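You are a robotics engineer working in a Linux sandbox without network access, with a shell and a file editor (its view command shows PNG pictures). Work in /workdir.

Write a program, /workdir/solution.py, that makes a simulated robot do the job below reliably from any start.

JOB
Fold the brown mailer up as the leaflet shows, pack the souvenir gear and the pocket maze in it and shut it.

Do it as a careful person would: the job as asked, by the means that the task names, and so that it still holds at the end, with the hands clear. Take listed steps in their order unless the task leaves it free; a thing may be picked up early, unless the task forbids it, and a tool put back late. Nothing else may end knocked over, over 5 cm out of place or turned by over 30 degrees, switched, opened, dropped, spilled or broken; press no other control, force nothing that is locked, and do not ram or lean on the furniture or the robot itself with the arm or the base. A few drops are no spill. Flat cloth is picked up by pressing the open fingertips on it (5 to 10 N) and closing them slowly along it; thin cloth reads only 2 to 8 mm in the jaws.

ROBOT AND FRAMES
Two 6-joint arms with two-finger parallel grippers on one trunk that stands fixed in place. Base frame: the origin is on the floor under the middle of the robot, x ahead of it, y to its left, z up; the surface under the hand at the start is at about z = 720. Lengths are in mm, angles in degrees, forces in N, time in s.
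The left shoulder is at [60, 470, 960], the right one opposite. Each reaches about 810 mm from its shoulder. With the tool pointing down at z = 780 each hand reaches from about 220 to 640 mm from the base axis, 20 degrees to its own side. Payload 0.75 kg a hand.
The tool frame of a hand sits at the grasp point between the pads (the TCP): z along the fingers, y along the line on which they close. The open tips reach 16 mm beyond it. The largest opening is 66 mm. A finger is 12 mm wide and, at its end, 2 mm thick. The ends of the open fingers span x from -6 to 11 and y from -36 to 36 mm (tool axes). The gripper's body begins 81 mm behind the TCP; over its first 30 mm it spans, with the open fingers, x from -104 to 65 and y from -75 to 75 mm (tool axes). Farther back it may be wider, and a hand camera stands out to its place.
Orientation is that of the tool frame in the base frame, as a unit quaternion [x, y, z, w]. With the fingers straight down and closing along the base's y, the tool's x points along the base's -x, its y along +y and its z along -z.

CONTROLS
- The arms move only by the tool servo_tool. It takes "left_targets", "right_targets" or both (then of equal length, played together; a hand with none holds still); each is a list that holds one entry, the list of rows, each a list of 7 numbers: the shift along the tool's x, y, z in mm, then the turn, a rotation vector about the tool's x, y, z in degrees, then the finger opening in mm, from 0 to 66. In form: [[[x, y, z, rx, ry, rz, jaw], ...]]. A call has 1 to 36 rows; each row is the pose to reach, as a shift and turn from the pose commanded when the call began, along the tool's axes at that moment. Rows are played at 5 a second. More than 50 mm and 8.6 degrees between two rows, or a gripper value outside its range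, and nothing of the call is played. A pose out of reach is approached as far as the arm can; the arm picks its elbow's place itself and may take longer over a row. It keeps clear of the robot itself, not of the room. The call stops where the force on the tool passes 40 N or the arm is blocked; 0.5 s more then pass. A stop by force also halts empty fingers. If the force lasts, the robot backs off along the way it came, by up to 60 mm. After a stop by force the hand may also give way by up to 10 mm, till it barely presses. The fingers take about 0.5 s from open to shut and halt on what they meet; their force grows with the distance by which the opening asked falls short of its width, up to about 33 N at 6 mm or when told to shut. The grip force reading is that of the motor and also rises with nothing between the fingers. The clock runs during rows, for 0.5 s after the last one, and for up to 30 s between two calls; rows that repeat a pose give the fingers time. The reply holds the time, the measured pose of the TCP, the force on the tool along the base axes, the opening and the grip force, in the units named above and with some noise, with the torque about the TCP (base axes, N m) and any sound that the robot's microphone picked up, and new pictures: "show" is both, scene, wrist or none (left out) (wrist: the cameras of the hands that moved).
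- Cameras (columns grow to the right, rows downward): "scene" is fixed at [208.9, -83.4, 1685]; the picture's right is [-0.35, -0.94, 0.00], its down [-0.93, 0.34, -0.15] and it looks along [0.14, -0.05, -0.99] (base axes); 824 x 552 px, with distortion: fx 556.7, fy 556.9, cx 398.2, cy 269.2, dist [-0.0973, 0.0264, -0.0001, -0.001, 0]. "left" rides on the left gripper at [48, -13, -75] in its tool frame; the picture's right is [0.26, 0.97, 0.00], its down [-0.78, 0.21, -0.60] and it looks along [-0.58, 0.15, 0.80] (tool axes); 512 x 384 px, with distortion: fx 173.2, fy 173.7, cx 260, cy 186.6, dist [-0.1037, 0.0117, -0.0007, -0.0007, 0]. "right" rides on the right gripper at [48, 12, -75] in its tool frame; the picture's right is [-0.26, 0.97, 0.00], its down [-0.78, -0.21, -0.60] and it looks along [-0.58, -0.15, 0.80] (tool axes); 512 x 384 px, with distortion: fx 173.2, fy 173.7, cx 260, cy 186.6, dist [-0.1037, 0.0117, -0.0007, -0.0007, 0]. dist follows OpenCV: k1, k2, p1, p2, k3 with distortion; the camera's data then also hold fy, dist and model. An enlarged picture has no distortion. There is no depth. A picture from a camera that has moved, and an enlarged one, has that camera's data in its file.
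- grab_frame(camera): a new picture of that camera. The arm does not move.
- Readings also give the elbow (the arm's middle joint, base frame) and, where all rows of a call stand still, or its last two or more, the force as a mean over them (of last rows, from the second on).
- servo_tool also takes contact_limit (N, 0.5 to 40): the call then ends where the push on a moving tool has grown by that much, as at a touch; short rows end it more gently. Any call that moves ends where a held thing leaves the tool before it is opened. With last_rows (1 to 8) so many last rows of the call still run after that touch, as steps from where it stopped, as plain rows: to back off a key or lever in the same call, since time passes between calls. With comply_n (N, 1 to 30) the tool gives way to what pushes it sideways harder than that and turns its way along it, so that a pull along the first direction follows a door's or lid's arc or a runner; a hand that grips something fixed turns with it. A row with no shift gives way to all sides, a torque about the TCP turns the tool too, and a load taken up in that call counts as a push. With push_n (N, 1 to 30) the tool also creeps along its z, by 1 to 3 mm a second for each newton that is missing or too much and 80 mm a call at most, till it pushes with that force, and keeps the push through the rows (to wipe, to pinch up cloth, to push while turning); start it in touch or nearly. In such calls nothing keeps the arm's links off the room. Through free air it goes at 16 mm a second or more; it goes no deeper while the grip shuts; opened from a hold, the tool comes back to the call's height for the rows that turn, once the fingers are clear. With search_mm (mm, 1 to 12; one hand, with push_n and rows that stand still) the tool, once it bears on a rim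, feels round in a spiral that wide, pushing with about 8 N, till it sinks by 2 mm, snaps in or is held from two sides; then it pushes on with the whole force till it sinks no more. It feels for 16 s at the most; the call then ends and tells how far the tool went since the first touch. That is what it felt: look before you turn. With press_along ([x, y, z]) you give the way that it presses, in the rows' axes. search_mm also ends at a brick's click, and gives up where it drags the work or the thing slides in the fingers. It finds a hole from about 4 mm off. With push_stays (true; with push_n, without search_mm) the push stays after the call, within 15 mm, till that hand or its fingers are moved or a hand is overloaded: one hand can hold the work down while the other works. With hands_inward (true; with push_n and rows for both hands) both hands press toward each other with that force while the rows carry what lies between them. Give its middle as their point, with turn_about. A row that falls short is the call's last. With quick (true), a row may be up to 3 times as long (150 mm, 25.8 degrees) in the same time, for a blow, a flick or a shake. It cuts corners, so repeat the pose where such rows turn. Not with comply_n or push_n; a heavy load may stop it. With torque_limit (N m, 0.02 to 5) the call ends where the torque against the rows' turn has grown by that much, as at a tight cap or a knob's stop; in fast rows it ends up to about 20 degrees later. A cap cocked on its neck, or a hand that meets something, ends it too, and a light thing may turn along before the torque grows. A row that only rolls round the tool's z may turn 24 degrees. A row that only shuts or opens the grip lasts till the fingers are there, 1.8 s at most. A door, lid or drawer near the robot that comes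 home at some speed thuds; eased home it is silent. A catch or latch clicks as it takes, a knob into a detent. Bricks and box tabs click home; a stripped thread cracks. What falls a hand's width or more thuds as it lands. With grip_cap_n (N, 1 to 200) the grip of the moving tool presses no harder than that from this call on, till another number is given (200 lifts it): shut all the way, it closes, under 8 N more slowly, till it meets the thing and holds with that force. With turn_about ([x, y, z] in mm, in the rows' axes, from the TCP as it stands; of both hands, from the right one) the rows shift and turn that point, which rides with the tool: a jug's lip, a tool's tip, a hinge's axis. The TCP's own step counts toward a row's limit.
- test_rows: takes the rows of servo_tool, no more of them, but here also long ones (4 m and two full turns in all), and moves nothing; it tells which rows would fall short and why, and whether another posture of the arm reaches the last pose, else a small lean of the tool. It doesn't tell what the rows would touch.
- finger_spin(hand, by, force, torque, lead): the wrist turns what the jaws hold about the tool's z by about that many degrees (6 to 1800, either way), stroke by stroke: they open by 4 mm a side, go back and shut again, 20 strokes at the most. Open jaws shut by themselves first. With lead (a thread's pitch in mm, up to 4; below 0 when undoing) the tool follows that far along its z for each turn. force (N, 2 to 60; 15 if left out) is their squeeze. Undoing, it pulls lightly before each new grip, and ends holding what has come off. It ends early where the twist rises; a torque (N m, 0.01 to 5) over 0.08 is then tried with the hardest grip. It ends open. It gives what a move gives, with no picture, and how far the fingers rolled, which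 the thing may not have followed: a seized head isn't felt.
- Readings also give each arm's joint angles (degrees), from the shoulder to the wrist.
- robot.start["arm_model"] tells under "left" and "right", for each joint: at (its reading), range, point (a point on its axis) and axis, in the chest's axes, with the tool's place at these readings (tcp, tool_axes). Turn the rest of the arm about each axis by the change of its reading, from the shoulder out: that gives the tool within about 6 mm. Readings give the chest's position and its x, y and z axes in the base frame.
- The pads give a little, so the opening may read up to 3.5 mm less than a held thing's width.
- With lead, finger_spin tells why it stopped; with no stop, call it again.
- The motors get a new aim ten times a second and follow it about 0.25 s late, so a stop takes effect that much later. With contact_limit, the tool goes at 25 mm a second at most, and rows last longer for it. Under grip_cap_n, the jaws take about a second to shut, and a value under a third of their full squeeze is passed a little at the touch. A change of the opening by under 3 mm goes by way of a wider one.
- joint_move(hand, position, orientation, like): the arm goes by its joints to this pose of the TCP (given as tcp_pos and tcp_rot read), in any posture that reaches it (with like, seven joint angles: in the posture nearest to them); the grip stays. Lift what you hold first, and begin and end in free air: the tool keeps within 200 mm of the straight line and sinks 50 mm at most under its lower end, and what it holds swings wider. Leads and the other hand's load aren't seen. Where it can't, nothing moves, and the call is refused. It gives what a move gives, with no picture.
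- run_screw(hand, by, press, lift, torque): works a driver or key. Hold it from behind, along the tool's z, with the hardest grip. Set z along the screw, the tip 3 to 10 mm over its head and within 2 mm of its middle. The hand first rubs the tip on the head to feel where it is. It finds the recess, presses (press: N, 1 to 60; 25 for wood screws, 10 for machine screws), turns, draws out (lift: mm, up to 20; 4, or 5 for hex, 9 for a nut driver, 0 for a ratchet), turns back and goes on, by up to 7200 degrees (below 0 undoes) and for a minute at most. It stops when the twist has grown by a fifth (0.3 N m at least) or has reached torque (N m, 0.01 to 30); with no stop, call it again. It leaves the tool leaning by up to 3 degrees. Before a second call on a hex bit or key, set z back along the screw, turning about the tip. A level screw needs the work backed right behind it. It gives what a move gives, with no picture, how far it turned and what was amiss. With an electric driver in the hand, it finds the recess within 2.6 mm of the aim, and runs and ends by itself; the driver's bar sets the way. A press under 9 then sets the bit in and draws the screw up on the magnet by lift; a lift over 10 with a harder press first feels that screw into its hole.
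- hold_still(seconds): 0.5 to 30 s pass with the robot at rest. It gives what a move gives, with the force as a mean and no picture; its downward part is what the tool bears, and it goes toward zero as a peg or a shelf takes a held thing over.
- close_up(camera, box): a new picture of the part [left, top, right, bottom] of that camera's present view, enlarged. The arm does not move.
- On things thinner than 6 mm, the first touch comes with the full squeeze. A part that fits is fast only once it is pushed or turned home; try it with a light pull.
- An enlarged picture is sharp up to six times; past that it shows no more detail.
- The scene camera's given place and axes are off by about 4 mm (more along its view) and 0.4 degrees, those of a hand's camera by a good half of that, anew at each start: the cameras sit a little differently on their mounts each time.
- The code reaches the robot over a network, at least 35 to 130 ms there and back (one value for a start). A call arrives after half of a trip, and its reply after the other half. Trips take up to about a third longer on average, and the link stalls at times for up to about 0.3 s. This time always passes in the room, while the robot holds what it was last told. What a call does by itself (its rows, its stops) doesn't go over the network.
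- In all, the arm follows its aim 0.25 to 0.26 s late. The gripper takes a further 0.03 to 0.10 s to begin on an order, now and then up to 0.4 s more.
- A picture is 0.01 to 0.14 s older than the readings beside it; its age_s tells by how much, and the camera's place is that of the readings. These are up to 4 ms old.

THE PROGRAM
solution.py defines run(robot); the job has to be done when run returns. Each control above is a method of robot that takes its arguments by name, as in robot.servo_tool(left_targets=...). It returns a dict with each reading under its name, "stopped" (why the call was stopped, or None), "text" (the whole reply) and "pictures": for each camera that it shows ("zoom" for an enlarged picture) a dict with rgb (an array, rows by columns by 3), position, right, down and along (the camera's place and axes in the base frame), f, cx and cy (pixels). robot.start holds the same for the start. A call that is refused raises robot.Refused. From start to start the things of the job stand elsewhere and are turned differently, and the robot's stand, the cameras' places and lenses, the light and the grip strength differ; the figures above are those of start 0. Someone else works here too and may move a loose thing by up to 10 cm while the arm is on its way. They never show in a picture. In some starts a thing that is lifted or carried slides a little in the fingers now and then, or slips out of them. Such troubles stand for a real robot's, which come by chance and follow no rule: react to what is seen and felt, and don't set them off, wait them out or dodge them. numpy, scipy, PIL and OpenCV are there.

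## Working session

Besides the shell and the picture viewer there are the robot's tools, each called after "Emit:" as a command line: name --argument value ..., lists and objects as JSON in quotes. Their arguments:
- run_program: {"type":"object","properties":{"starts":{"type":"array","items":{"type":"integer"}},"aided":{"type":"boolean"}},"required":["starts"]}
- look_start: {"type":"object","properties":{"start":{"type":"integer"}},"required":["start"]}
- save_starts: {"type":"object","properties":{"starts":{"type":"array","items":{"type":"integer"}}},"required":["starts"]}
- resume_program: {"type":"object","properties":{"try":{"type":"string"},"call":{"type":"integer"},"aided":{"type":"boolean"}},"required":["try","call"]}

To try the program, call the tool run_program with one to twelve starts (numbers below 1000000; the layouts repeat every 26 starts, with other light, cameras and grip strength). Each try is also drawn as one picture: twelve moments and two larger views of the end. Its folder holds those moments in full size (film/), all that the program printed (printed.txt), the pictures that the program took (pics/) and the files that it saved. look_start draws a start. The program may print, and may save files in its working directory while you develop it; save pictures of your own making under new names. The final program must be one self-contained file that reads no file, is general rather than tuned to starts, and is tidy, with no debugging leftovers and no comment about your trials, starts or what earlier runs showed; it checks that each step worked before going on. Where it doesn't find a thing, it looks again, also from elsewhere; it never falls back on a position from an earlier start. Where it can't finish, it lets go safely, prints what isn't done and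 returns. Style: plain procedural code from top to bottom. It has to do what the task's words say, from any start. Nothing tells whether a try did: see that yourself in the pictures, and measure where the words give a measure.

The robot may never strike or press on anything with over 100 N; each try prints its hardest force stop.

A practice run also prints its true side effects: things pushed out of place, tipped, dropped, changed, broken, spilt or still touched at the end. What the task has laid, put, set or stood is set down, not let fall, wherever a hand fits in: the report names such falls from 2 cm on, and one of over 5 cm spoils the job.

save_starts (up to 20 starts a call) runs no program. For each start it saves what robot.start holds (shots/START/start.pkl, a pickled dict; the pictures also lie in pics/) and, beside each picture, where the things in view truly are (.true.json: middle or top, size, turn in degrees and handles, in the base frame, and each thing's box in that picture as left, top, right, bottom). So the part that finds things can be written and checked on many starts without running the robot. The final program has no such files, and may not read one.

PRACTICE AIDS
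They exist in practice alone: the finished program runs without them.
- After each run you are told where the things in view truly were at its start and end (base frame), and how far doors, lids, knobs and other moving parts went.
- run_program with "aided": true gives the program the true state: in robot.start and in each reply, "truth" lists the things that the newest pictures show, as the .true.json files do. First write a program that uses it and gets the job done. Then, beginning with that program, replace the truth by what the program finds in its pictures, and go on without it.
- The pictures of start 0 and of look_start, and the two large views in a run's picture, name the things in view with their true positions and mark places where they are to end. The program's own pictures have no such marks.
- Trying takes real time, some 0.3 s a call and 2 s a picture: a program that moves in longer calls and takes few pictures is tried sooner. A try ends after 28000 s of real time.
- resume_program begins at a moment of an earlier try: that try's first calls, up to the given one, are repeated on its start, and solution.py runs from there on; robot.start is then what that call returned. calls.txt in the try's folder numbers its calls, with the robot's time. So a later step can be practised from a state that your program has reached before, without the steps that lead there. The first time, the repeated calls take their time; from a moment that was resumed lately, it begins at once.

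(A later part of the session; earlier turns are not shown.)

```bash
cd /workdir/dev; cat core.py model.py
```

```text
import re

import cv2
import numpy as np
from scipy.optimize import least_squares
from scipy.spatial.transform import Rotation

S = {}
HANDS = ("left", "right")
SIDE = {"left": -1, "right": 1}
OTHER = {"left": "right", "right": "left"}
TABLE = 720.0


# ---------------------------------------------------------------- poses

def sin(a):
    return np.sin(np.radians(a))


def cos(a):
    return np.cos(np.radians(a))


def rx(a):
    c, s = cos(a), sin(a)
    return np.array([[1, 0, 0], [0, c, -s], [0, s, c]])


def ry(a):
    c, s = cos(a), sin(a)
    return np.array([[c, 0, s], [0, 1, 0], [-s, 0, c]])


def rz(a):
    c, s = cos(a), sin(a)
    return np.array([[c, -s, 0], [s, c, 0], [0, 0, 1]])


def pose(p, R=np.eye(3)):
    T = np.eye(4)
    T[:3, :3] = R
    T[:3, 3] = p
    return T


def inv(T):
    return pose(-T[:3, :3].T @ T[:3, 3], T[:3, :3].T)


def apply(T, P):
    return np.asarray(P, float) @ T[:3, :3].T + T[:3, 3]


def rotvec(R):
    return np.degrees(cv2.Rodrigues(np.ascontiguousarray(R))[0].ravel())


def turn(v):
    return cv2.Rodrigues(np.radians(np.asarray(v, float)))[0]


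def nudge(x):
    return pose(x[:3], turn(x[3:6]))


def unit(v):
    v = np.asarray(v, float)
    return v / np.linalg.norm(v)


def axes(z, y):
    z = unit(z)
    y = unit(np.asarray(y, float) - z * (np.asarray(y, float) @ z))
    return np.stack([np.cross(y, z), y, z], 1)


def blend(A, B, f):
    return pose(A[:3, 3] + (B[:3, 3] - A[:3, 3]) * f, A[:3, :3] @ turn(rotvec(A[:3, :3].T @ B[:3, :3]) * f))


def gap(A, B):
    return np.linalg.norm(A[:3, 3] - B[:3, 3]), np.linalg.norm(rotvec(A[:3, :3].T @ B[:3, :3]))


# ---------------------------------------------------------------- arm model

FLANGE = ry(90)
WRIST = 199.7
LOW = np.array([-170, -100, 12, -168, 3, -168])
HIGH = np.array([170, 68, 172, 168, 121, 168])
GIVE = np.array([0.14, 0.26, 0.14, 0.5, 0.4, 0.5])


def chain(h, q):
    s = SIDE[h]
    shoulder = np.array([60, -470.0 * s, 960])
    R1 = rz(s * q[0])
    R2 = R1 @ ry(q[1])
    R3 = R2 @ ry(q[2] - 90)
    R4 = R3 @ rx(s * q[3])
    R5 = R4 @ ry(q[4])
    R6 = R5 @ rx(s * q[5])
    elbow = shoulder + R2 @ [60, 0, 300]
    wrist = elbow + R3[:, 0] * 300
    points = np.array([shoulder, shoulder, elbow, wrist, wrist, wrist])
    pins = np.array([s * R1[:, 2], R2[:, 1], R3[:, 1], s * R4[:, 0], R5[:, 1], s * R6[:, 0]])
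    return pose(wrist + R6[:, 0] * WRIST, R6 @ FLANGE), points, pins


def forward(h, q):
    return chain(h, q)[0]


def solve(h, T):
    """Joint angles for a tool pose; None if it is out of reach."""
    s = SIDE[h]
    w = T[:3, 3] - WRIST * T[:3, 2] - [60, -470.0 * s, 960]
    r, upper = np.hypot(w[0], w[1]), np.hypot(60, 300)
    d = np.hypot(r, w[2])
    if not 60 < d < upper + 298:
        return None
    q1 = np.degrees(np.arctan2(w[1], w[0]))
    lean = np.degrees(np.arctan2(r, w[2]) - np.arccos((upper ** 2 + d * d - 300 ** 2) / (2 * upper * d)))
    q2 = lean - np.degrees(np.arctan2(60, 300))
    q3 = (np.degrees(np.arctan2(r - upper * sin(lean), w[2] - upper * cos(lean))) - q2) % 360
    W = (rz(q1) @ ry(q2 + q3 - 90)).T @ T[:3, :3] @ FLANGE.T
    q4, q5, q6 = np.arctan2(W[1, 0], -W[2, 0]), np.arccos(np.clip(W[0, 0], -1, 1)), np.arctan2(W[0, 1], W[0, 2])
    return np.r_[s * q1, q2, q3, np.degrees([s * q4, q5, s * q6])]


def leeway(h, T):
    """How far the joints lie from their ends at this pose."""
    q = solve(h, T)
    return -99.0 if q is None else float(min((q - LOW).min(), (HIGH - q).min()))


def reachable(h, T, margin=0.0):
    return leeway(h, T) > margin


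def lead(h, q, way, load):
    """How far each joint's command has to lie off its angle to move it that way: friction, sag and a push downward."""
    T, points, pins = chain(h, q)

    def torque(centre, force, n=6):
        return (np.cross((centre - points) * 1e-3, force) * pins).sum(1) * (np.arange(6) < n)

    g = np.array([0, 0, -9.81])
    weight = (torque((points[1] + points[2]) / 2, 0.8 * g, 2) + torque(0.4 * points[2] + 0.6 * points[3], 0.9 * g, 3)
              + torque(points[3] + 90 * T[:3, 2] - 15 * T[:3, 0], g))
    push = torque(apply(T, load[1]), load[0])
    friction = np.array([0.135, 0.42, 0.235, 0.17, 0.25, 0.22])
    friction += (np.abs(weight) + np.abs(weight - push)) / 2 * [0, 0.085, 0.064, 0.05, 0.2, 0]
    sag = np.array([0.02, -0.38, -0.08, 0, -0.05, 0]) - weight * [0, 0.12, 0.057, 0.9, 0.37, 0.5]
    trim = S["trim"][h]
    return sag + GIVE * push + trim.mean(0) + way * (friction + (trim[0] - trim[1]) / 2)


# ---------------------------------------------------------------- moving

def call(name, **args):
    reply = getattr(S["robot"], name)(**args)
    S["now"].update({k: v for k, v in reply.items() if k != "pictures"})
    S["clicks"] += sum(line.count("click") for line in reply["text"].splitlines() if line.startswith("heard"))
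    return reply


def reading(h):
    return pose(S["now"][h + "_tcp_pos"], Rotation.from_quat(S["now"][h + "_tcp_rot"]).as_matrix())


def joints(h):
    q = np.delete(np.array(S["now"][h + "_joint angles"], float), 2)
    T, points, pins = chain(h, q)
    J = np.cross(pins, T[:3, 3] - points).T * np.pi / 180
    return q + J.T @ np.linalg.solve(J @ J.T + 2 * np.eye(3), reading(h)[:3, 3] - T[:3, 3])


def tool(h):
    """Where the tool truly is, by the calibrated joints."""
    return forward(h, joints(h) + S["offset"][h])


def fix_command(h, C):
    """Gives the arm this commanded pose outright."""
    call("joint_move", hand=h, position=C[:3, 3].tolist(), orientation=Rotation.from_matrix(C[:3, :3]).as_quat().tolist(),
         like=np.insert(solve(h, C), 2, 0).tolist())
    S["command"][h] = C


def jump(h, T):
    """Free move by the joints, after which the commanded pose is known exactly."""
    q = solve(h, T) - S["offset"][h]
    fix_command(h, forward(h, q))
    S["aim"][h], S["way"][h], S["goal"][h] = T, np.zeros(6), q


def stay(h):
    """After a stop: the hand is to remain where it has got to, without pressing."""
    S["load"][h] = (np.zeros(3), TIP)
    S["aim"][h], S["way"][h], S["goal"][h] = tool(h), np.zeros(6), joints(h)
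    fix_command(h, forward(h, joints(h) + lead(h, joints(h), np.zeros(6), S["load"][h])))


def spaced(first, poses, step, twist=7.0):
    out = []
    for T in poses:
        d, a = gap(first, T)
        n = max(1, int(np.ceil(max(d / step, a / twist) - 1e-6)))
        out += [blend(first, T, (i + 1) / n) for i in range(n)]
        first = T
    return out


def commands(h, path):
    """Commanded poses that take the arm truly along the path; also the joints and ways they end in."""
    q, way, out, load = joints(h), S["way"][h].copy(), [], S["load"][h]
    if np.any(load[0]) and S["goal"].get(h) is not None:
        q = S["goal"][h]
    for T in path:
        if not reachable(h, T):
            raise Failed(f"a pose is out of the {h} hand's reach")
        goal = solve(h, T) - S["offset"][h]
        if np.abs(goal - q).max() > 60:
            raise Failed(f"the {h} wrist would have to flip")
        moved = np.abs(goal - q) > 0.04
        new = np.where(moved, np.sign(goal - q), way)
        out.append([])
        if new[1] != way[1] and np.abs(goal - q)[:3].max() < 1.5:
            out[-1].append(forward(h, q + lead(h, q, new * 0.8, load)))
        q, way = np.where(moved, goal, q), new
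        out[-1].append(forward(h, goal + lead(h, goal, way, load)))
    return out, q, way


def play(paths, jaws=None, rest=0, **options):
    """Runs the hands along their paths, a pose a row. Returns why it stopped, or None."""
    n = max(len(p) for p in paths.values()) + rest
    plans, openings = {}, {}
    for h, path in paths.items():
        jaw = (jaws or {}).get(h, S["jaw"][h])
        openings[h] = [jaw] * n if np.isscalar(jaw) else list(jaw) + [jaw[-1]] * (n - len(jaw))
        plans[h], S["goal"][h], S["way"][h] = commands(h, list(path) + [path[-1]] * (n - len(path)))
        S["aim"][h] = path[-1]
    rows = {h: [] for h in paths}
    last = {h: S["command"][h] for h in paths}
    for k in range(n):
        for i in range(-max(len(plans[h][k]) for h in paths), 0):
            nxt = {h: plans[h][k][i] if -i <= len(plans[h][k]) else last[h] for h in paths}
            parts = max(int(np.ceil(max(d / 48, a / 8.3, 0.1))) for d, a in (gap(last[h], nxt[h]) for h in paths))
            for h in paths:
                rows[h] += [(blend(last[h], nxt[h], (j + 1) / parts), openings[h][k]) for j in range(parts)]
            last = nxt
    done = 0
    while done < len(next(iter(rows.values()))):
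        args = dict(options)
        for h in paths:
            shifts = [(inv(S["command"][h]) @ T, jaw) for T, jaw in rows[h][done:done + 36]]
            args[h + "_targets"] = [[[*D[:3, 3].tolist(), *rotvec(D[:3, :3]).tolist(), float(jaw)] for D, jaw in shifts]]
            S["command"][h], S["jaw"][h] = rows[h][done:done + 36][-1]
        stopped = call("servo_tool", **args)["stopped"]
        if not stopped:
            done += 36
            continue
        print("stopped:", S["n"], stopped)  #D
        row = re.search(r"row (\d+)", stopped)
        if not row or "left the tool" not in stopped:
            for h in paths:
                stay(h)
            return stopped
        done += min(int(row.group(1)), len(shifts))
        for h in paths:
            fix_command(h, rows[h][done - 1][0])
    return None


def move(h, poses, jaw=None, step=30.0, **options):
    poses = [poses] if isinstance(poses, np.ndarray) else poses
    return play({h: spaced(S["aim"][h], poses, step)}, None if jaw is None else {h: jaw}, **options)


def arc(h, poses):
    """The way through these poses by the joints, so that the wrist never has to flip."""
    angles, path = [solve(h, T) for T in poses], []
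    for a, b in zip(angles, angles[1:]):
        n = int(np.abs((b - a) / [4, 4, 5, 7, 7, 8]).max()) + 1
        path += [forward(h, a + (b - a) * (i + 1) / n) for i in range(n)]
    return path


def swing(h, T, jaw=None, **options):
    """Through free air; over the mailer or out to the side where the straight way would graze it."""
    if not reachable(h, T):
        raise Failed(f"a pose is out of the {h} hand's reach")
    A, wide, ways = S["aim"][h], S["jaw"][h] if jaw is None else jaw, []
    enough = min(25, room(h, A, wide) - 2, room(h, T, wide) - 2)
    for out, up in ((0, 0), (0, 40), (50, 30), (0, 90), (70, 80), (0, 140), (130, 120)):
        vias = [pose([0, -SIDE[h] * out, up]) @ E for E in (A, T) if up]
        path = arc(h, [A, *(E for E in vias if reachable(h, E, 3)), T])
        ways.append((min(enough, *(room(h, E, wide) for E in path)), path))
        if ways[-1][0] == enough:
            break
    if len(ways) > 1: print("detour", h, [round(w[0]) for w in ways], round(enough))  #D
    return move(h, max(ways, key=lambda way: way[0])[1], jaw, 45, **options)


def bear(h, newtons, point=(0, 0, 16), aside=(0, 0, 0), **options):
    """Makes the hand press down, and aside, with that point of it from now on."""
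    S["load"][h] = (np.array([0, 0, -newtons]) + aside, point)
    return play({h: [S["aim"][h]]}, **options)


def learn(h, gain=0.6):
    """After a move in free air: trims the leads by what the joints missed."""
    miss = np.clip(S["goal"][h] - joints(h), -0.5, 0.5) * gain
    for row, sign in ((0, 1), (1, -1)):
        S["trim"][h][row] += np.where(S["way"][h] == sign, miss, 0.4 * miss)
    S["trim"][h] = np.clip(S["trim"][h], -0.8, 0.8)


def settle(h, within=0.8, tries=3):
    for _ in range(tries):
        learn(h)
        if gap(tool(h), S["aim"][h])[0] < within:
            return
        play({h: [S["aim"][h]]})


class Failed(Exception):
    pass


def begin(robot):
    S.update(robot=robot, now={k: v for k, v in robot.start.items() if k != "pictures"}, command={}, aim={}, way={}, goal={})
    S["offset"] = {h: np.zeros(6) for h in HANDS}
    S["trim"] = {h: np.zeros((2, 6)) for h in HANDS}
    S.update(folds={}, items={}, holder=None, locked=[], clicks=0)
    S["jaw"] = {h: 66.0 for h in HANDS}
    S["load"] = {h: (np.zeros(3), (0, 0, 16)) for h in HANDS}


# ---------------------------------------------------------------- the mailer
# Its frame: origin under the middle of the floor, u to the right, v toward the lid, w up.

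CARD = 2.4


def both_sides(half):
    return half + [(-u, v) for u, v in half[::-1]]


def both_ends(half):
    return half + [(u, -v) for u, v in half[::-1]]


# name: parent, the way it points when flat, where its crease lies along that way, outline
PANELS = {
    "floor": (None, (0, 0), 0, both_sides([(88.3, -52.4), (88.3, 52.4)])),
    "front": ("floor", (0, -1), 52.4, both_sides([(5.5, -102.3), (9.5, -106.3), (11, -111.8), (85.8, -111.8), (85.8, -52.4)])),
    "back": ("floor", (0, 1), 52.4, both_sides([(85.8, 52.4), (85.8, 111.4)])),
    "lid": ("back", (0, 1), 111.4, both_sides([(78, 111.4), (78, 213)])),
    "tuck": ("lid", (0, 1), 213, both_sides([(72.5, 213), (72.5, 244.5), (70.9, 252.7), (66.2, 259.7), (59.2, 264.4), (51, 266)])),
}
EAR = [(85, 55.5), (128.8, 55.5), (133.1, 59.8), (133.1, 94), (108, 108.3), (85, 109.7)]
SIDE_PANELS = {
    "front ear": ("front", 85, [(u, -v) for u, v in EAR[::-1]]),
    "back ear": ("back", 85, EAR),
    "wing": ("lid", 77, [(77, 114.1), (85, 115.1), (93, 118.4), (102, 124.6), (110.7, 133.6), (120.2, 146), (127, 157.5),
                         (127, 188.6), (77, 207.2)]),
    "outer": ("floor", 88.3, both_ends([(88.3, -54.3), (147.4, -54.3)])),
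    "top": ("outer", 147.4, both_ends([(147.4, -50.2), (154.1, -50.2)])),
    "inner": ("top", 154.1, both_ends([(154.1, -50.2), (210.6, -47), (210.6, -38), (213.9, -35.4), (213.9, -19.6), (210.6, -17)])),
}
for hand, sign in SIDE.items():
    for part, (parent, crease, outline) in SIDE_PANELS.items():
        PANELS[f"{hand} {part}"] = (parent if parent in PANELS else f"{hand} {parent}", (sign, 0), crease,
                                    [(sign * u, v) for u, v in outline[::sign]])


def placed(name, folds):
    """Takes a panel's points from the flat blank to where they are with the creases at these angles."""
    parent, way, crease, _ = PANELS[name]
    if parent is None:
        return np.eye(4)
    pin = np.array([way[0] * crease, way[1] * crease, CARD / 2])
    R = turn(np.array([way[1], -way[0], 0.0]) * folds.get(name, 0.0))
    return placed(parent, folds) @ pose(pin - R @ pin, R)


def frames_of(box, folds):
    return {name: box @ placed(name, folds) for name in PANELS}


def distance_map(outline):
    outside = cv2.fillPoly(np.ones((600, 600), np.uint8), [np.round((np.array(outline) + 300) * 16).astype(np.int32)], 0, shift=4)
    return cv2.distanceTransform(outside, cv2.DIST_L2, 5)


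def block(*ranges, step=15):
    return np.stack(np.meshgrid(*(np.linspace(a, b, int(np.ceil((b - a) / step)) + 1) for a, b in ranges)), -1).reshape(-1, 3)


BESIDE = {name: distance_map(panel[3]) for name, panel in PANELS.items()}
BODY = np.vstack([block((-20, 20), (-75, 75), (-101, -76)), block((-113, -62), (-24, 24), (-138, -100)),
                  block((20, 64), (-24, 24), (-96, -73)), block((-30, 30), (-30, 30), (-215, -100))])
FINGER = np.vstack([block((-4 - d / 3, 9 + d / 3), (0.1 * d, min(2 + 0.4 * d, 27)), (16 - d, 16 - d)) for d in range(0, 80, 13)])


def room(h, T, jaw=66.0):
    """How far the hand at this pose keeps from the mailer and from the robot's platform."""
    if "box" not in S:
        return 99.0
    finger = FINGER + [0, jaw / 2, 0]
    points = apply(T, np.vstack([BODY, finger, finger * [1, -1, 1]]))
    least = np.maximum(points[:, 0] - 170, points[:, 2] - 852).min()
    for name, F in frames_of(S["box"], S["folds"]).items():
        P = apply(inv(F), points)
        cells = np.clip(np.round(P[:, :2] + 300), 0, 599).astype(int)
        least = min(least, np.hypot(BESIDE[name][cells[:, 1], cells[:, 0]], P[:, 2] - CARD / 2).min())
    return float(least)


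UPRIGHT = axes([0, 0, -1], [-1, 0, 0])
TIP = (2.5, 0, 16)


def lean(out=0.0, fore=0.0, spin=0.0):
    """A hand's attitude over the mailer's right half: leaning to the right, leaning to the robot, turned about itself."""
    return ry(out) @ rx(fore) @ UPRIGHT @ rz(spin)


def at(h, place, R, point=TIP):
    """The tool pose that puts this point of the hand at a place of the mailer; mirrored for the left hand."""
    T = pose(np.asarray(place, float) - R @ point, R)
    return S["box"] @ np.diag([SIDE[h], 1, 1, 1]) @ T @ np.diag([1, SIDE[h], 1, 1])
```

```bash
cd /workdir/dev; cat see.py cal.py dbg.py
```

```text
# ---------------------------------------------------------------- seeing the mailer

def edge_samples(outline):
    """Points along a panel's outline, each with the way the edge runs and the way out of the panel."""
    corners = np.array(outline, float)
    hand = np.sign(cv2.contourArea(corners.astype(np.float32), oriented=True))
    rows = []
    for a, b in zip(corners, np.roll(corners, -1, 0)):
        n = int(np.linalg.norm(b - a) / 4)
        way = unit(b - a)
        rows += [[[*(a + (b - a) * (i + 0.5) / n), 0], [*way, 0], [hand * way[1], -hand * way[0], 0]] for i in range(n)]
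    return np.array(rows)


EDGES = {name: edge_samples(panel[3]) for name, panel in PANELS.items()}


def camera_pose(picture):
    return pose(picture["position"], np.stack([picture["right"], picture["down"], picture["along"]], 1))


def project(view, C, P):
    d = (P - C[:3, 3]) @ C[:3, :3]
    x, y = d[..., 0] / np.maximum(d[..., 2], 1e-3), d[..., 1] / np.maximum(d[..., 2], 1e-3)
    k1, k2, p1, p2, k3 = view["dist"]
    r = np.minimum(x * x + y * y, 7)
    g = 1 + k1 * r + k2 * r * r + k3 * r ** 3
    x, y = x * g + 2 * p1 * x * y + p2 * (r + 2 * x * x), y * g + p1 * (r + 2 * y * y) + 2 * p2 * x * y
    return np.clip(np.stack([view["cx"] + view["f"] * x, view["cy"] + view["fy"] * y], -1), -9999, 9999)


def sample(image, at_pixels):
    pixels = at_pixels.astype(np.float32)
    return cv2.remap(image, pixels[..., 0], pixels[..., 1], cv2.INTER_LINEAR, borderValue=(np.nan,) * 4)


def table_grid(step):
    x, y = np.meshgrid(np.arange(150.0, 720, step), np.arange(-420.0, 400, step), indexing="ij")
    return np.stack([x, y, np.full_like(x, TABLE)], -1)


def viewed(picture, C):
    """A picture with its camera's place and with how much each pixel looks like card, gear or maze."""
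    view = {"f": picture["f"], "fy": picture.get("fy", picture["f"]), "cx": picture["cx"], "cy": picture["cy"],
            "dist": picture.get("dist", [0] * 5), "C": C}
    view["rgb"] = picture["rgb"]  #D
    rgb = picture["rgb"].astype(np.float32)
    light = cv2.blur(rgb.mean(2), (5, 5))
    dark = light < 0.27 * np.percentile(light, 85)
    table = sample(cv2.blur(rgb, (3, 3)), project(view, C, table_grid(10)[9:42, 26:])).reshape(-1, 3) + 5
    table = table[table.mean(1) > 0.4 * np.percentile(light, 85)]
    if len(table) > 20:
        warmth = table[:, 0] / table[:, 2]
        table = table[warmth < np.percentile(warmth, 8) + 0.08]
        rgb /= np.clip(np.median(table / table.mean(1)[:, None], 0), 0.88, 1.12).astype(np.float32)
    red, green, blue = np.moveaxis(rgb, 2, 0)
    view["souvenir gear"] = ((green - red) / (green + 25) > 0.11) & (green > blue) & (light > 20)
    view["pocket maze"] = (red - green - np.abs(green - blue)) / (red + 25) > 0.14
    hidden = cv2.dilate(cv2.erode(dark.astype(np.uint8), np.ones((3, 3))), np.ones((11, 11)))
    hidden |= cv2.dilate((view["souvenir gear"] | view["pocket maze"]).astype(np.uint8), np.ones((5, 5)))
    view["tan"] = np.where(hidden, np.nan, cv2.GaussianBlur(red - blue, (0, 0), 0.7))
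    view["card"] = np.where(hidden, np.nan, cv2.GaussianBlur(np.clip((red - blue) / (light + 20) * 5.5, 0, 1), (0, 0), 1.5))
    return view


def covered(eye, points, frames):
    """Whether the rays from the eye through these points meet one of the panels."""
    hit = np.zeros(len(points), bool)
    for name, F in frames.items():
        start, ways = apply(inv(F), eye), (points - eye) @ F[:3, :3]
        far = (CARD / 2 - start[2]) / np.where(ways[:, 2] == 0, 1e-9, ways[:, 2])
        cells = np.clip(np.round(start[:2] + far[:, None] * ways[:, :2] + 300), 0, 599).astype(int)
        hit |= (far > 0) & (BESIDE[name][cells[:, 1], cells[:, 0]] == 0)
    return hit


def silhouette(view, C, frames):
    """The samples of the mailer's outline in a view: their panels' points, and in the room a step of one pixel outward."""
    eye, own, places, steps = C[:3, 3], {}, [], []
    for name, F in frames.items():
        own[name] = EDGES[name][:, 0] + [0, 0, CARD * (apply(inv(F), eye)[2] > CARD / 2)]
        P = apply(F, own[name])
        across = np.cross(EDGES[name][:, 1] @ F[:3, :3].T, P - eye)
        across /= np.linalg.norm(across, axis=1)[:, None]
        outward = (across * (EDGES[name][:, 2] @ F[:3, :3].T)).sum(1)
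        places.append(P)
        steps.append(across * (np.sign(outward) * (np.abs(outward) > 0.15) * np.abs((P - eye) @ C[:3, 2]) / view["f"])[:, None])
    places, steps = np.vstack(places), np.vstack(steps)
    pixels = project(view, C, places)
    keep = steps.any(1) & (pixels > 4).all(1) & (pixels < np.array(view["tan"].shape[::-1]) - 5).all(1)
    for n in (3, 7):
        keep[keep] = ~covered(eye, (places + n * steps)[keep], frames)
    split = np.split(keep, np.cumsum([len(p) for p in own.values()])[:-1])
    return {name: own[name][k] for name, k in zip(own, split)}, places[keep], steps[keep]


def fit(views, box, folds, doubt, slack=(0.6, 0.25), radii=(10, 7, 5, 3, 2, 2)):
    """Lays the model's outline on the card's edges in the views.

    doubt tells how far the place, the turn and each named crease may be off, slack the same for the cameras.
    Returns the box's pose, the folds, the cameras, the share of the outline that was found, and the information matrix.
    """
    names = [name for name in doubt if name in PANELS]
    sigma = np.r_[doubt["place"], doubt["place"], doubt["turn"], [doubt[name] for name in names], np.tile(np.repeat(slack, 3), len(views))]

    def state(x):
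        cameras = [view["C"] @ nudge(c) for view, c in zip(views, x[3 + len(names):].reshape(-1, 6))]
        return box @ pose([x[0], x[1], 0], rz(x[2])), {**folds, **{n: folds.get(n, 0) + d for n, d in zip(names, x[3:])}}, cameras

    def pixels(x, owns):
        B, angles, cameras = state(x)
        frames = frames_of(B, angles)
        return np.vstack([project(view, C, np.vstack([apply(frames[name], P) for name, P in own.items()]))
                          for view, C, own in zip(views, cameras, owns)])

    x = np.zeros(len(sigma))
    for radius in radii:
        B, angles, cameras = state(x)
        owns, normals, profiles = [], [], []
        along = np.arange(-radius, radius + 0.01, 0.25)
        for view, C in zip(views, cameras):
            own, places, steps = silhouette(view, C, frames_of(B, angles))
            owns.append(own)
            if len(places):
                uv = project(view, C, places)
                way = project(view, C, places + steps) - uv
                normals.append(way / np.linalg.norm(way, axis=1)[:, None])
                line = uv[:, None] + normals[-1][:, None] * along[:, None]
                profiles.append(sample(view["tan"], line - 0.6 * normals[-1][:, None]) - sample(view["tan"], line + 0.6 * normals[-1][:, None]))
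        if not profiles:
            return box, folds, cameras, 0.0, None
        normal, profile = np.vstack(normals), np.vstack(profiles)
        clear = np.isfinite(profile[:, np.abs(along) <= 2]).all(1)
        profile = np.nan_to_num(profile)
        best = (profile * (1 - 0.4 * (along / radius) ** 2)).argmax(1)
        found = clear & (profile.max(1) > 4) & (best > 0) & (best < len(along) - 1)
        here = pixels(x, owns)
        J = np.stack([((pixels(x + 0.01 * e, owns) - here) * normal).sum(1) / 0.01 for e in np.eye(len(x))], 1)
        step = np.zeros(len(x))
        for spread in (radius, radius / 2, radius / 3, radius / 4, radius / 4):
            weight = found / (1 + ((along[best] - J @ step) / spread) ** 2) / 0.7 ** 2
            H = (J.T * weight) @ J + np.diag(sigma ** -2.0)
            step = np.linalg.solve(H, (J.T * weight) @ along[best] - x / sigma ** 2)
        x += step
    good = found & (np.abs(along[best] - J @ step) < 1.0)
    return *state(x), good.sum() / max(clear.sum(), 40), H


def search(views, box, folds, reach, twist):
    """The mailer's pose, within this reach and twist, at which it covers the most card and leaves the least beside it."""
    frames = frames_of(np.eye(4), folds)
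    inside = np.vstack([apply(F, (EDGES[name][::7, 0] * 0.7 + EDGES[name][:, 0].mean(0) * 0.3)) for name, F in frames.items()])
    for stride in (12, 3):
        shifts = np.arange(-reach, reach + 1, stride)
        shifts = np.stack(np.meshgrid(shifts, shifts, [0]), -1).reshape(-1, 1, 3)
        turns = np.arange(-twist, twist + 0.1, stride / 2.5)
        score = np.zeros((len(turns), len(shifts)))
        for view in views:
            _, rim, steps = silhouette(view, view["C"], frames_of(box, folds))
            outside = apply(inv(box), rim + 12 * steps / np.linalg.norm(steps, axis=1)[:, None])[::3]
            for points, sign in ((inside, 1), (outside, -1)):
                for i, a in enumerate(turns if len(points) else []):
                    card = sample(view["card"], project(view, view["C"], apply(box @ pose([0, 0, 0], rz(a)), points) + shifts))
                    score[i] += sign * np.nan_to_num(card - 0.4).mean(1)
        i, j = np.unravel_index(score.argmax(), score.shape)
        box, reach, twist = pose(shifts[j, 0]) @ box @ pose([0, 0, 0], rz(turns[i])), 12, 4.8
    return box


def spot(view, name, near=None):
    """The middle of the gear or the maze where the view shows it whole, else None."""
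    pixels = project(view, view["C"], table_grid(1)[:, :720] + [0, 0, 9])
    mask = (sample(view[name].astype(np.float32), pixels) > 0.5).astype(np.uint8)
    best = None
    for outline in cv2.findContours(cv2.morphologyEx(mask, cv2.MORPH_CLOSE, np.ones((5, 5))), cv2.RETR_EXTERNAL, cv2.CHAIN_APPROX_SIMPLE)[0]:
        (column, row), sides, _ = cv2.minAreaRect(outline)
        hull = cv2.moments(cv2.convexHull(outline))
        if min(sides) > 49 and max(sides) < 115 and hull["m00"] > 1950:
            middle = np.array([hull["m01"] / hull["m00"] + 150, hull["m10"] / hull["m00"] - 420])
            if best is None or (near is not None and np.linalg.norm(middle - near) < np.linalg.norm(best - near)):
                best = middle
    return best


# ---------------------------------------------------------------- calibrating the arms on the flat blank

DOWN = axes([0, 0, -1], [0, 1, 0])
SIGHTS = ((40, 130, 840, 10, 0, 0), (70, 60, 810, 35, 0, -70), (110, 40, 830, 5, -20, -80),
          (60, 20, 800, 45, -10, 10), (30, 90, 810, 40, 10, 80), (90, 110, 830, 10, -15, 70))


def rough_view(camera):
    picture = call("grab_frame", camera=camera)["pictures"][camera]
    return viewed(picture, camera_pose(picture))


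def find_blank(cameras):
    S["box"] = search([rough_view(camera) for camera in cameras], pose([340, 60, TABLE], rz(-90)), {}, 204, 72)


def straightened(view):
    """The camera's place, turned by some degrees so that the blank's outline lies on the card's edge."""
    _, rim, steps = silhouette(view, view["C"], frames_of(S["box"], {}))
    tries = [view["C"] @ nudge([0, 0, 0, a, b, c]) for a in range(-7, 8) for b in range(-7, 8) for c in range(-4, 5, 2)]
    both = np.stack([rim - 3 * steps, rim + 3 * steps])
    return max(tries, key=lambda C: np.nansum(-np.diff(sample(view["card"], project(view, C, both)), axis=0))) if len(rim) else view["C"]


def sight_blank(h):
    """For several postures: the joints, the camera's mount, the camera's place over the blank, and how sure that is."""
    side, sights = SIDE[h], []
    for x, y, z, tilt, pitch, spin in SIGHTS:
        T = pose([S["box"][0, 3] + x, S["box"][1, 3] - side * y, z], rx(side * tilt) @ ry(pitch) @ DOWN @ rz(side * spin))
        for _ in range(40):
            if solve(h, T) is None or solve(h, T)[2] < 45:
                T[1, 3] -= side * 10
        swing(h, T, jaw=66, rest=1)
        learn(h, 0.4)
        view = rough_view(h)
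        mount, view["C"] = inv(reading(h)) @ view["C"], straightened(view)
        _, _, (C,), share, H = fit([view], S["box"], {}, {"place": 1e-3, "turn": 1e-3}, (15, 5), (8, 6, 4, 3, 2, 2))
        print(round(share, 2), end=" ")  #D
        if share > 0.7:
            spread = np.linalg.inv(H[3:, 3:]) + np.diag([0.15] * 3 + [0.04] * 3) ** 2
            sights.append((joints(h), mount, inv(S["box"]) @ C, np.linalg.cholesky(np.linalg.inv(spread)).T))
    swing(h, pose([300, -330 * side, 900], DOWN))
    return sights


def calibrate():
    """Finds the joints' offsets, the cameras' mounts and the blank's pose that agree with all sights."""
    sights = {h: sight_blank(h) for h in HANDS}
    if min(len(sights[h]) for h in HANDS) < 4:
        return False
    sigma = np.r_[[0.7, 0.3, 0.3, 3, 1.5, 2.5, 2, 2, 2, 0.25, 0.25, 0.25] * 2, 20, 20, 5]

    def parts(x):
        offsets = {h: x[12 * i:12 * i + 6] for i, h in enumerate(HANDS)}
        mounts = {h: sights[h][0][1] @ nudge(x[12 * i + 6:12 * i + 12]) for i, h in enumerate(HANDS)}
        return offsets, mounts, S["box"] @ pose([x[24], x[25], 0], rz(x[26]))

    def misses(x):
        offsets, mounts, box = parts(x)
        rows = [x / sigma]
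        for h in HANDS:
            for q, _, C, weight in sights[h]:
                D = inv(box @ C) @ forward(h, q + offsets[h]) @ mounts[h]
                rows.append(weight @ np.r_[D[:3, 3], rotvec(D[:3, :3])])
        return np.concatenate(rows)

    best = least_squares(misses, np.zeros(27), method="lm")
    print("calib", np.sqrt(np.mean(best.fun[27:] ** 2)), best.x, parts(best.x)[2][:2, 3])  #D
    if np.sqrt(np.mean(best.fun[27:] ** 2)) > 3.5:
        return False
    S["offset"], S["mount"], S["box"] = parts(best.x)
    S["aim"] = {h: tool(h) for h in HANDS}
    return True


def get_bearings():
    for cameras in (["scene"], ["scene"], ["scene", *HANDS]):
        for h in HANDS:
            jump(h, pose([300, -380 * SIDE[h], 950], DOWN))
        find_blank(cameras)
        if calibrate():
            return
    raise Failed("the flat mailer was not found")


def snapshot(h):
    picture = call("grab_frame", camera=h)["pictures"][h]
    log(h)  #D
    return viewed(picture, tool(h) @ S["mount"][h])


def observe(h, doubts=(), options=({},)):
    """Updates the mailer's pose and the doubted creases from the hand's camera, trying each option for the creases."""
    views, doubt = [snapshot(h)], {"place": 8, "turn": 3, **dict(doubts)}
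    guesses = [{**S["folds"], **option} for option in options]
    fits = [fit(views, S["box"], folds, doubt) for folds in guesses]
    if max(f[3] for f in fits) < 0.7:
        fits += [fit(views, search(views, S["box"], folds, 120, 34), folds, doubt) for folds in guesses]
    box, folds, _, share, _ = max(fits, key=lambda f: f[3])
    dbg_fit(h, box, folds, [f[3] for f in fits], doubt)  #D
    if share > 0.55:
        S["box"], S["folds"] = box, folds
    return share > 0.55


import pickle, os
np.set_printoptions(precision=1, suppress=True, linewidth=200)
_call = call
def call(name, **args):
    r = _call(name, **args); S['n'] = S.get('n', 0) + 1
    if 'truth' in r:
        S.setdefault('true', {}).update({t['name'].replace('brown mailer ', ''): t for t in r['truth']})
        S.setdefault('all', {}).update({t['name'].replace('brown mailer ', ''): dict(t, n=S['n']) for t in r['truth']})
    if r.get('text') and any(k in r['text'] for k in ('click', 'thud', 'short', 'reach', 'heard', 'sound')): print('TEXT', S['n'], [l for l in r['text'].split('\n') if any(k in l for k in ('click', 'thud', 'short', 'reach', 'heard', 'sound'))])
    return r
LOG = []
def log(h):
    import sys, copy
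    f = sys._getframe(2); names = []
    while f and len(names) < 4: names.append(f.f_code.co_name + ':%d' % f.f_lineno); f = f.f_back
    LOG.append(dict(n=S['n'], h=h, C=tool(h) @ S['mount'][h], box=S['box'].copy(), folds=dict(S['folds']), where=names, truth=copy.deepcopy(S.get('all', {})), T={k: tool(k) for k in HANDS}))
def mark(tag):
    pickle.dump(LOG, open('log.pkl', 'wb'))
    tr()
    print('MARK', tag, 'call', S['n'], 't', S['now']['time'])
    pickle.dump({k: v for k, v in S.items() if k not in ('robot', 'reply')}, open(f"state_{S['n']}.pkl", 'wb'))
def restore(robot, run, n):
    import glob
    S.update(pickle.load(open(glob.glob(f'/workdir/runs/{run}*/state_{n}.pkl')[0], 'rb'))); S['robot'] = robot
    S['load'] = {h: (l[0] * np.ones(3), l[1]) for h, l in S['load'].items()}
def err(h, tag='', off=(2.5, 0, 16)):
    M = inv(S['box']); A = M @ tool(h); B = M @ S['aim'][h]; off = np.array(off) * [1, SIDE[h], 1]
    print(tag, h[0], 'tip', apply(A, off), 'err', apply(A, off) - apply(B, off), 'rot', rotvec(A[:3, :3] @ B[:3, :3].T), 'F', M[:3, :3] @ S['now'][h + '_contact_force'], 'w', S['now'][h + '_grip_width'], S['now'][h + '_grip_force'])
def truth(tag='', cams=('scene',)):
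    S['true'] = {}
    for cam in cams: call('grab_frame', camera=cam)
    tr(tag)
def tr(tag=''):
    d = S.get('true', {}); m = d.get('brown mailer', {})
    print(tag, 'TRUTH', m.get('centre'), m.get('yaw'), m.get('tilt'), ' '.join(''.join(w[0] for w in k.split()) + '=%.1f' % v['now'] for k, v in sorted(d.items()) if 'now' in v and abs(v['now']) > 2 and not any(m in k for m in S.get('mute', '#').split(','))))
    S['seen'] = {k: d[k].get('centre') for k in ('souvenir gear', 'pocket maze') if k in d}
    S['true'] = {}
def st(h, tag):
    tr('%s j%.1f g%.1f F%s' % (tag, S['now'][h + '_grip_width'], S['now'][h + '_grip_force'], S['box'][:3, :3].T @ S['now'][h + '_contact_force']))
def dbg_fit(h, box, folds, share, doubt):
    D = inv(S['box']) @ box
    print('  fit', h, ' '.join('%.2f' % x for x in share), box[:2, 3], '%.1f' % np.degrees(np.arctan2(box[1, 0], box[0, 0])), 'moved', D[:2, 3], ' '.join(''.join(w[0] for w in k.split()) + '=%.1f' % folds[k] for k in doubt if k in PANELS))
```

```bash
cd /workdir/dev; cat act.py fold.py
```

```text
# ---------------------------------------------------------------- basic acts

def lifted(T, up=0.0, back=0.0):
    return pose([0, 0, up]) @ T @ pose([0, 0, -back])


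def sided(h, point):
    return np.array(point) * [1, SIDE[h], 1]


def width(h):
    return S["now"][h + "_grip_width"]


def grip(h, jaw, newtons=200):
    """Moves the fingers alone."""
    S["jaw"][h] = jaw
    call("servo_tool", **{h + "_targets": [[[0] * 6 + [jaw]] * 5]}, grip_cap_n=newtons)


def rest(h):
    """Takes a hand to its own side, high above the table."""
    T = pose([320, -300 * SIDE[h], 920], rx(15 * SIDE[h]) @ DOWN)
    swing(h, T)
    jump(h, T)


def survey(h, doubts=(), options=({},)):
    """Looks at the whole mailer from the hand's side, and from elsewhere if it is not made out."""
    for place, R in (((150, -20, 150), lean(20, 0, -90)), ((190, -70, 190), lean(25, 0, -75)), ((200, 0, 110), lean(30, 0, -90))):
        T = at(h, place, R)
        if reachable(h, T, 5):
            swing(h, T, jaw=66, rest=1)
            if observe(h, doubts, options):
                tr("survey")  #D
                return
    raise Failed("the mailer was not made out")


def hover(h, over, jaw, doubts=()):
    """Takes the hand to a pose over the mailer and looks from there, till the mailer is where it was expected."""
    for _ in range(4):
        T = over()
        swing(h, T, jaw=jaw, rest=1)
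        learn(h)
        if not observe(h, doubts):
            move(h, lifted(T, 60))
            survey(h, doubts)
        elif gap(T, over())[0] < 15:
            return
    raise Failed("the mailer was not made out")


def press(h, T, newtons, jaw=0):
    """Sets the fingertips on the card and leans on it."""
    swing(h, lifted(T, 25, 50), jaw=jaw)
    move(h, lifted(T, 9))
    learn(h)
    move(h, T, step=3)
    bear(h, newtons, TIP)


def unpress(h):
    bear(h, 0)
    move(h, [lifted(S["aim"][h], 10), lifted(S["aim"][h], 25, 50)], step=15)


def glide(goal):
    """The mailer's poses on its way to this one."""
    distance, angle = gap(S["box"], goal)
    n = int(np.ceil(max(distance / 8, angle / 3, 2)))
    return [blend(S["box"], goal, i / n) for i in range(n + 1)]


def drag(goal, places, least_lean):
    """Slides the mailer to this pose under a fingertip of each hand, set on the best of these places."""
    paths = {}
    for h in HANDS:
        choices = []
        for u, v in places:
            tips = [apply(box, [u * SIDE[h], v, CARD]) for box in glide(goal)]
            for out in range(least_lean, 50, 5):
                R = rx(out * SIDE[h]) @ DOWN
                path = [pose(tip - R @ TIP, R) for tip in tips]
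                if all(reachable(h, lifted(T, up), 14) for T in path for up in (0, 60)):
                    under = [tips[0][:2] - [0, SIDE[h] * out * k] for k in (0, 0.5, 1, 1.5, 2, 2.5)]
                    space = min(np.linalg.norm(item - p) for item in S["items"].values() for p in under)
                    choices.append((3 * min(space, 55) - out - len(choices), path))
                    break
        if not choices:
            raise Failed(f"the mailer is out of the {h} hand's reach")
        paths[h] = max(choices, key=lambda choice: choice[0])[1]
    for h in HANDS:
        press(h, paths[h][0], 10)
    play({h: paths[h][1:] for h in HANDS})
    for h in HANDS:
        bear(h, 0)
    for h in HANDS:
        unpress(h)
    S["box"] = goal


def pry(h, pivot, way, span, roll):
    """Lifts a flat flap: one fingertip holds the card down beside the crease, the other grips the flap's edge, and the hand rolls."""
    upright = lean(0, 0, 90 * way[1])
    side = np.sign(upright[:2, 1] @ way)
    wide = min(66.0, span + 5)
    level = -np.degrees(CARD / wide) - 0.2
    tip = sided(h, (2.5, -side * wide / 2, 16))

    def rolled(angle, jaw, height=CARD):
        return at(h, [*pivot, height], turn([way[1] * angle, -way[0] * angle, 0]) @ upright, (2.5, -side * jaw / 2, 16))

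    swing(h, rolled(level, wide, 100), jaw=wide)
    hover(h, lambda: rolled(level, wide, 45), wide)
    move(h, rolled(level, wide, 9), step=12)
    settle(h)
    move(h, rolled(level, wide), step=3)
    bear(h, 22, tip)
    move(h, rolled(level, span), jaw=span - 15, grip_cap_n=7, rest=3)
    st(h, "shut")  #D
    bear(h, 24, tip, -3 * S["box"][:3, :2] @ [way[0] * SIDE[h], way[1]])
    move(h, rolled(level + 0.7, span), grip_cap_n=13, rest=1)
    play({h: [rolled(a, span - 2) for a in np.r_[np.arange(level + 1.3, 1, 0.6), np.arange(1.5, roll + 0.1, 1.5)]]})
    st(h, "rolled")  #D
    play({h: [rolled(a, span - 2) for a in np.linspace(roll - 3, 0.45 * roll, 6)]})
    S["load"][h] = (np.array([0, 0, -8.0]), tip)
    move(h, rolled(0.45 * roll, wide), jaw=wide, grip_cap_n=200, rest=1)
    bear(h, 0)
    move(h, [lifted(S["aim"][h], 0, 15), lifted(S["aim"][h], 70, 15)], step=12)


# ---------------------------------------------------------------- the gear and the maze

ITEMS = ("souvenir gear", "pocket maze")
PARKING = (np.array([522.0, -68]), np.array([490.0, -130]))


def find_item(name):
    """Looks with the scene camera, then with the right hand's from several places."""
    for place in (None, (270, -130, 880), (420, -130, 870), (300, -260, 880), (360, -30, 900)):
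        if place is not None:
            swing("right", pose(place, DOWN), jaw=66, rest=1)
        middle = spot(rough_view("scene") if place is None else snapshot("right"), name, S["items"].get(name))
        if middle is not None:
            S["items"][name] = middle
            print("found", name, middle, place)  #D
            return
    raise Failed(f"the {name} was not found")


def gripping(place, R):
    """The pose that grips a thing lying at this place with the hand in this attitude."""
    return pose([*place, TABLE + 8 + 4 * np.hypot(R[0, 2], R[1, 2])] - R @ TIP, R)


def attitude(h, place, pitch):
    """How easily the hand grips at this place when it leans by this much, and the best way for it to face."""
    options = []
    for off in (0, 15, -15, 30, -30, 50):
        R = rz(np.degrees(np.arctan2(place[1] + 470 * SIDE[h], place[0] - 60)) + SIDE[h] * off) @ ry(-pitch) @ DOWN
        T = gripping(place, R)
        ease = min(16, leeway(h, T), leeway(h, lifted(T, 25)))
        if ease > 0:
            ease = min(ease, room(h, lifted(T, 18)) - 4, room(h, lifted(T, 15, 70)) - 4)
        options.append((ease - abs(off) / 30, R))
        if ease == 16:
            break
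    return max(options, key=lambda option: option[0])


def easiest(places):
    """The hand, and its attitudes at these places, that reach them all with the most ease."""
    options = []
    for h in HANDS:
        for pitch in range(0, 49, 4):
            eases, attitudes = zip(*(attitude(h, place, pitch) for place in places))
            options.append((min(eases) - pitch / 20 - (h == "left"), h, attitudes))
    ease, h, attitudes = max(options, key=lambda option: option[0])
    if ease < -3:
        raise Failed("a thing lies out of reach")
    return h, attitudes


def holds(h):
    return 45 < width(h) < 61


def pick(h, name, R):
    """Takes the gear or the maze just off the table. False if it lay elsewhere or was not gripped."""
    place = S["items"][name]
    swing(h, lifted(gripping(place, R), 15, 70), jaw=66, rest=1)
    learn(h)
    middle = spot(snapshot(h), name, place)
    print("pick", name, h, R[:, 2] * 10, place, middle, S.get("true", {}).get(name, {}).get("centre"))  #D
    if middle is None:
        rest(h)
        find_item(name)
        return False
    S["items"][name] = middle
    T = gripping(middle, R)
    if np.linalg.norm(middle - place) > 12 or not reachable(h, lifted(T, 22), 3) or not reachable(h, T, 3):
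        return False
    move(h, lifted(T, 12, 10), step=15)
    settle(h)
    if not move(h, T, step=6, contact_limit=18):
        grip(h, 0)
        st(h, "gripped")  #D
        if holds(h) and not move(h, lifted(T, 18), step=8) and holds(h):
            return True
    let_go(h)
    return False


def let_go(h):
    grip(h, 66)
    move(h, [lifted(S["aim"][h], 12, 10), lifted(S["aim"][h], 15, 70)], rest=1)


def carry(name, goal):
    """Carries the gear or the maze to this place, as low over the table as the mailer allows, and sets it down."""
    for _ in range(8):
        if np.linalg.norm(S["items"][name] - goal) < 12:
            return
        h, (first, last) = easiest([S["items"][name], goal])
        if not pick(h, name, first):
            continue
        A, B = gripping(S["items"][name], first), gripping(goal, last)
        ways = [[lifted(A, up), *spaced(lifted(A, up), [lifted(B, up)], 20), lifted(B, 18)] for up in (18, 45, 90, 170)]
        way = max(ways, key=lambda way: min(12, *(room(h, T) if reachable(h, T) else -1 for T in way)))
        if not move(h, way, step=20) and holds(h):
            move(h, lifted(B, -1), step=6)
            S["items"][name] = goal
        let_go(h)
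        middle = spot(snapshot(h), name, goal)
        print("carried", name, middle)  #D
        if h == "left" or middle is None:
            rest(h)
        if middle is None:
            find_item(name)
        else:
            S["items"][name] = middle
    raise Failed(f"the {name} could not be moved")


def room_beside(place, boxes):
    """How far a place lies from the flat blank at any of these poses."""
    return min(-cv2.pointPolygonTest(np.float32(panel[3]), apply(inv(box), [*place, TABLE])[:2].tolist(), True)
               for box in boxes for panel in PANELS.values())


def parked(name):
    return min(np.linalg.norm(S["items"][name] - place) for place in PARKING) < 12


def park(boxes):
    """Sets the gear and the maze down behind the right side, at places that the blank at these poses leaves free."""
    for _ in ITEMS:
        moves = [(np.linalg.norm(S["items"][name] - place), name, place) for name, other in (ITEMS, ITEMS[::-1]) for place in PARKING
                 if not parked(name) and np.linalg.norm(S["items"][other] - place) > 60 and room_beside(place, boxes) > 32]
        if moves:
            _, name, place = min(moves, key=lambda m: m[0])
            carry(name, place)


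# ---------------------------------------------------------------- folding

FLAT_PLACE = pose([297, 110, TABLE], rz(-90))
WORK_PLACE = pose([355, 30, TABLE], rz(-90))


def fold(name):
    return S["folds"].get(name, 0.0)


def on(name, angle, point):
    """Where a point of a panel on the mailer's right half lies with its crease at this angle."""
    return apply(placed(name, {name: angle}), point)


def repeat(act, done, what, tries=3):
    for _ in range(tries):
        if done():
            return
        act()
    if not done():
        raise Failed(what)


def near(goal):
    distance, angle = gap(S["box"], goal)
    return distance < 12 and angle < 4


def lay_out():
    park(glide(FLAT_PLACE))
    riding = {name: apply(inv(S["box"]), [*place, TABLE]) for name, place in S["items"].items() if room_beside(place, [S["box"]]) < 0}
    drag(FLAT_PLACE, ((125, 30), (125, -25), (185, 20), (185, -20), (55, 160)), 0)
    S["items"].update({name: apply(FLAT_PLACE, place)[:2] for name, place in riding.items()})
    rest("right")
    survey("left")
    rest("left")


def pry_wing():
    pry("left", (69, 173), (1, 0), 58, 34)
    survey("left", {"left wing": 10}, [{"left wing": 14}])


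def lift_back():
    """Forks under the raised wing and swings the back wall up, with the lid on it."""
    def fork(angle, u, r, tilt, under):
        return at("left", on("back", angle, [u, 52.4 + r, -under]), rx(angle / 2) @ lean(tilt), (2.5, -33, 16))

    swing("left", lifted(fork(0, 150, 118, 57, -5), 90), jaw=66)
    hover("left", lambda: fork(0, 150, 118, 57, -30), 66)
    press("right", at("right", [68, -34, CARD], lean(45, 5)), 24)
    move("left", fork(0, 145, 118, 57, -15))
    settle("left")
    move("left", [fork(0, 136, 118, 57, -3.5), fork(0, 100, 118, 57, -3.5), fork(6, 92, 115, 60, -2), fork(12, 82, 112, 62, 1),
                  fork(20, 72, 110, 66, 1)], step=6)
    move("left", [fork(a, 72, 110, np.interp(a, [20, 45], [66, 83]), 0) for a in np.r_[24:109:4, 104:55:-6]])
    move("left", lifted(S["aim"]["left"], 0, 100))
    unpress("right")
    rest("right")
    survey("left", {"back": 12, "left wing": 3}, [{"back": 50}, {"back": 0}])


def centre():
    drag(WORK_PLACE, ((130, -10),), 30)
    rest("right")
    survey("left", {"back": 5})


def pry_side(h):
    rest(OTHER[h])
    pry(h, (149, 0), (1, 0), 61.6, 35)
    survey(h, {f"{h} inner": 10}, [{f"{h} inner": 13}])


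def pry_front():
    rest("right")
    pry("left", (50, -49.5), (0, -1), 62, 34)
    survey("left", {"front": 10}, [{"front": 13}])


def hold(h):
    press(h, at(h, [138, -5, CARD], lean(42)), 22)


def raise_front():
    """Leads the front wall's edge round with a pad, far enough for it to spring back to upright."""
    def pad(angle, inset=0.0):
        deep = np.interp(angle, [80, 100], [0, 9])
        R = rx(np.interp(angle, [70, 130], [8, 0])) @ lean(0, 0, -90)
        return at("left", on("front", angle, [50, -111.8 + deep + inset, 0]), R, (2.5, 33, 7 + deep))

    def beside():
        return pose(S["box"][:3, 1] * -7) @ pad(fold("front"))

    press("right", at("right", [66, 25, CARD], lean(42)), 24)
    swing("left", lifted(beside(), 60), jaw=66)
    hover("left", lambda: lifted(beside(), 25), 66, {"front": 3})
    first = fold("front")
    move("left", beside(), step=15)
    settle("left")
    move("left", pad(first, 5 * (first < 50)), step=3)
    st("left", "touch"); err("left")  #D
    play({"left": [pad(a, np.interp(a, [20, 50, 80], [6, 6, 0]) * (first < 50)) for a in np.arange(first + 2, 84, 3)]
          + [pad(a) for a in range(86, 151, 4)]})
    st("left", "top")  #D
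    call("hold_still", seconds=6)
    play({"left": [pad(a) for a in range(146, 75, -5)]})
    move("left", lifted(S["aim"]["left"], 50))
    unpress("right")
    rest("right")
    survey("left", {"front": 12, "back": 3}, [{"front": 83}, {"front": 14}])


def push_back(h, last, seconds):
    """Leads the lid, and with it the back wall, forward to this angle with the fingertips; past upright they work on the wall itself."""
    def rod(angle, u=66, off=3):
        yaw, tilt, spin = (np.interp(angle, [40, 70, 100, 148], v) for v in ([6, 16, 20, 0], [66, 60, 55, 45], [-30, 10, 45, 45]))
        return at(h, on("back", angle, [u, np.interp(angle, [95, 135], [155, 103]), -off]), rz(yaw) @ lean(tilt, 0, spin))

    first = fold("back")
    swing(h, lifted(rod(first, 165, 16), 60), jaw=0)
    move(h, [rod(first, 160, 16), rod(first, 66, 16)], step=14)
    play({h: [rod(a) for a in np.r_[first:last:3, last]]})
    if last > 135:
        err(h)  #D
        bear(h, 11)
    truth("top", ("scene", h)); err(h)  #D
    call("hold_still", seconds=seconds)
    S["load"][h] = (np.zeros(3), TIP)
    play({h: [rod(a) for a in np.arange(last - 4, 70, -4)]})
    move(h, rod(75, 165, 20))


def raise_back():
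    """Takes the back wall far enough over for it to spring back to upright."""
    hold("right")
    push_back("left", 153, 8)
    unpress("right")
    rest("right")
    survey("left", {"front": 8, "back": 12, "lid": 4}, [{"back": 88, "lid": 3, "front": 76}, {}])


def fold_ear(h, end):
    """Leads an ear round with the fingertips, low down so that its wall stays up."""
    name, sign = f"{h} {end} ear", 1 if end == "back" else -1

    def tip(angle, off=0.0):
        F = placed(f"right {end} ear", {end: fold(end), f"right {end} ear": angle})
        place = apply(F, [125, sign * 66, -off - 2 - 4 * abs(F[1, 2])])
        if end == "front":
            return at(h, place, rz(np.interp(angle, [90, 140], [0, 8])) @ lean(45, 0, np.interp(angle, [90, 120], [0, 30])))
        return at(h, place, rz(np.interp(angle, [0, 60], [-5, -16])) @ lean(45, 0, np.interp(angle, [60, 110], [-35, 0])))

    first = fold(name)
    swing(h, lifted(tip(first, 14), 0, 90), jaw=0)
    move(h, tip(first, 14), step=15)
    learn(h)
    play({h: [tip(a) for a in np.arange(first - 8, 143, 4.5)]})
    st(h, "top")  #D
    call("hold_still", seconds=5)
    play({h: [tip(a) for a in range(136, 74, -7)]})
    move(h, lifted(S["aim"][h], 10, 70))
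    S["folds"][name] = 82


def fold_ears(h):
    survey(h, {"front": 3, "back": 3})
    hold(OTHER[h])
    for end in ("front", "back"):
        fold_ear(h, end)
    unpress(OTHER[h])
    survey(h, {"front": 4, "back": 4})
```

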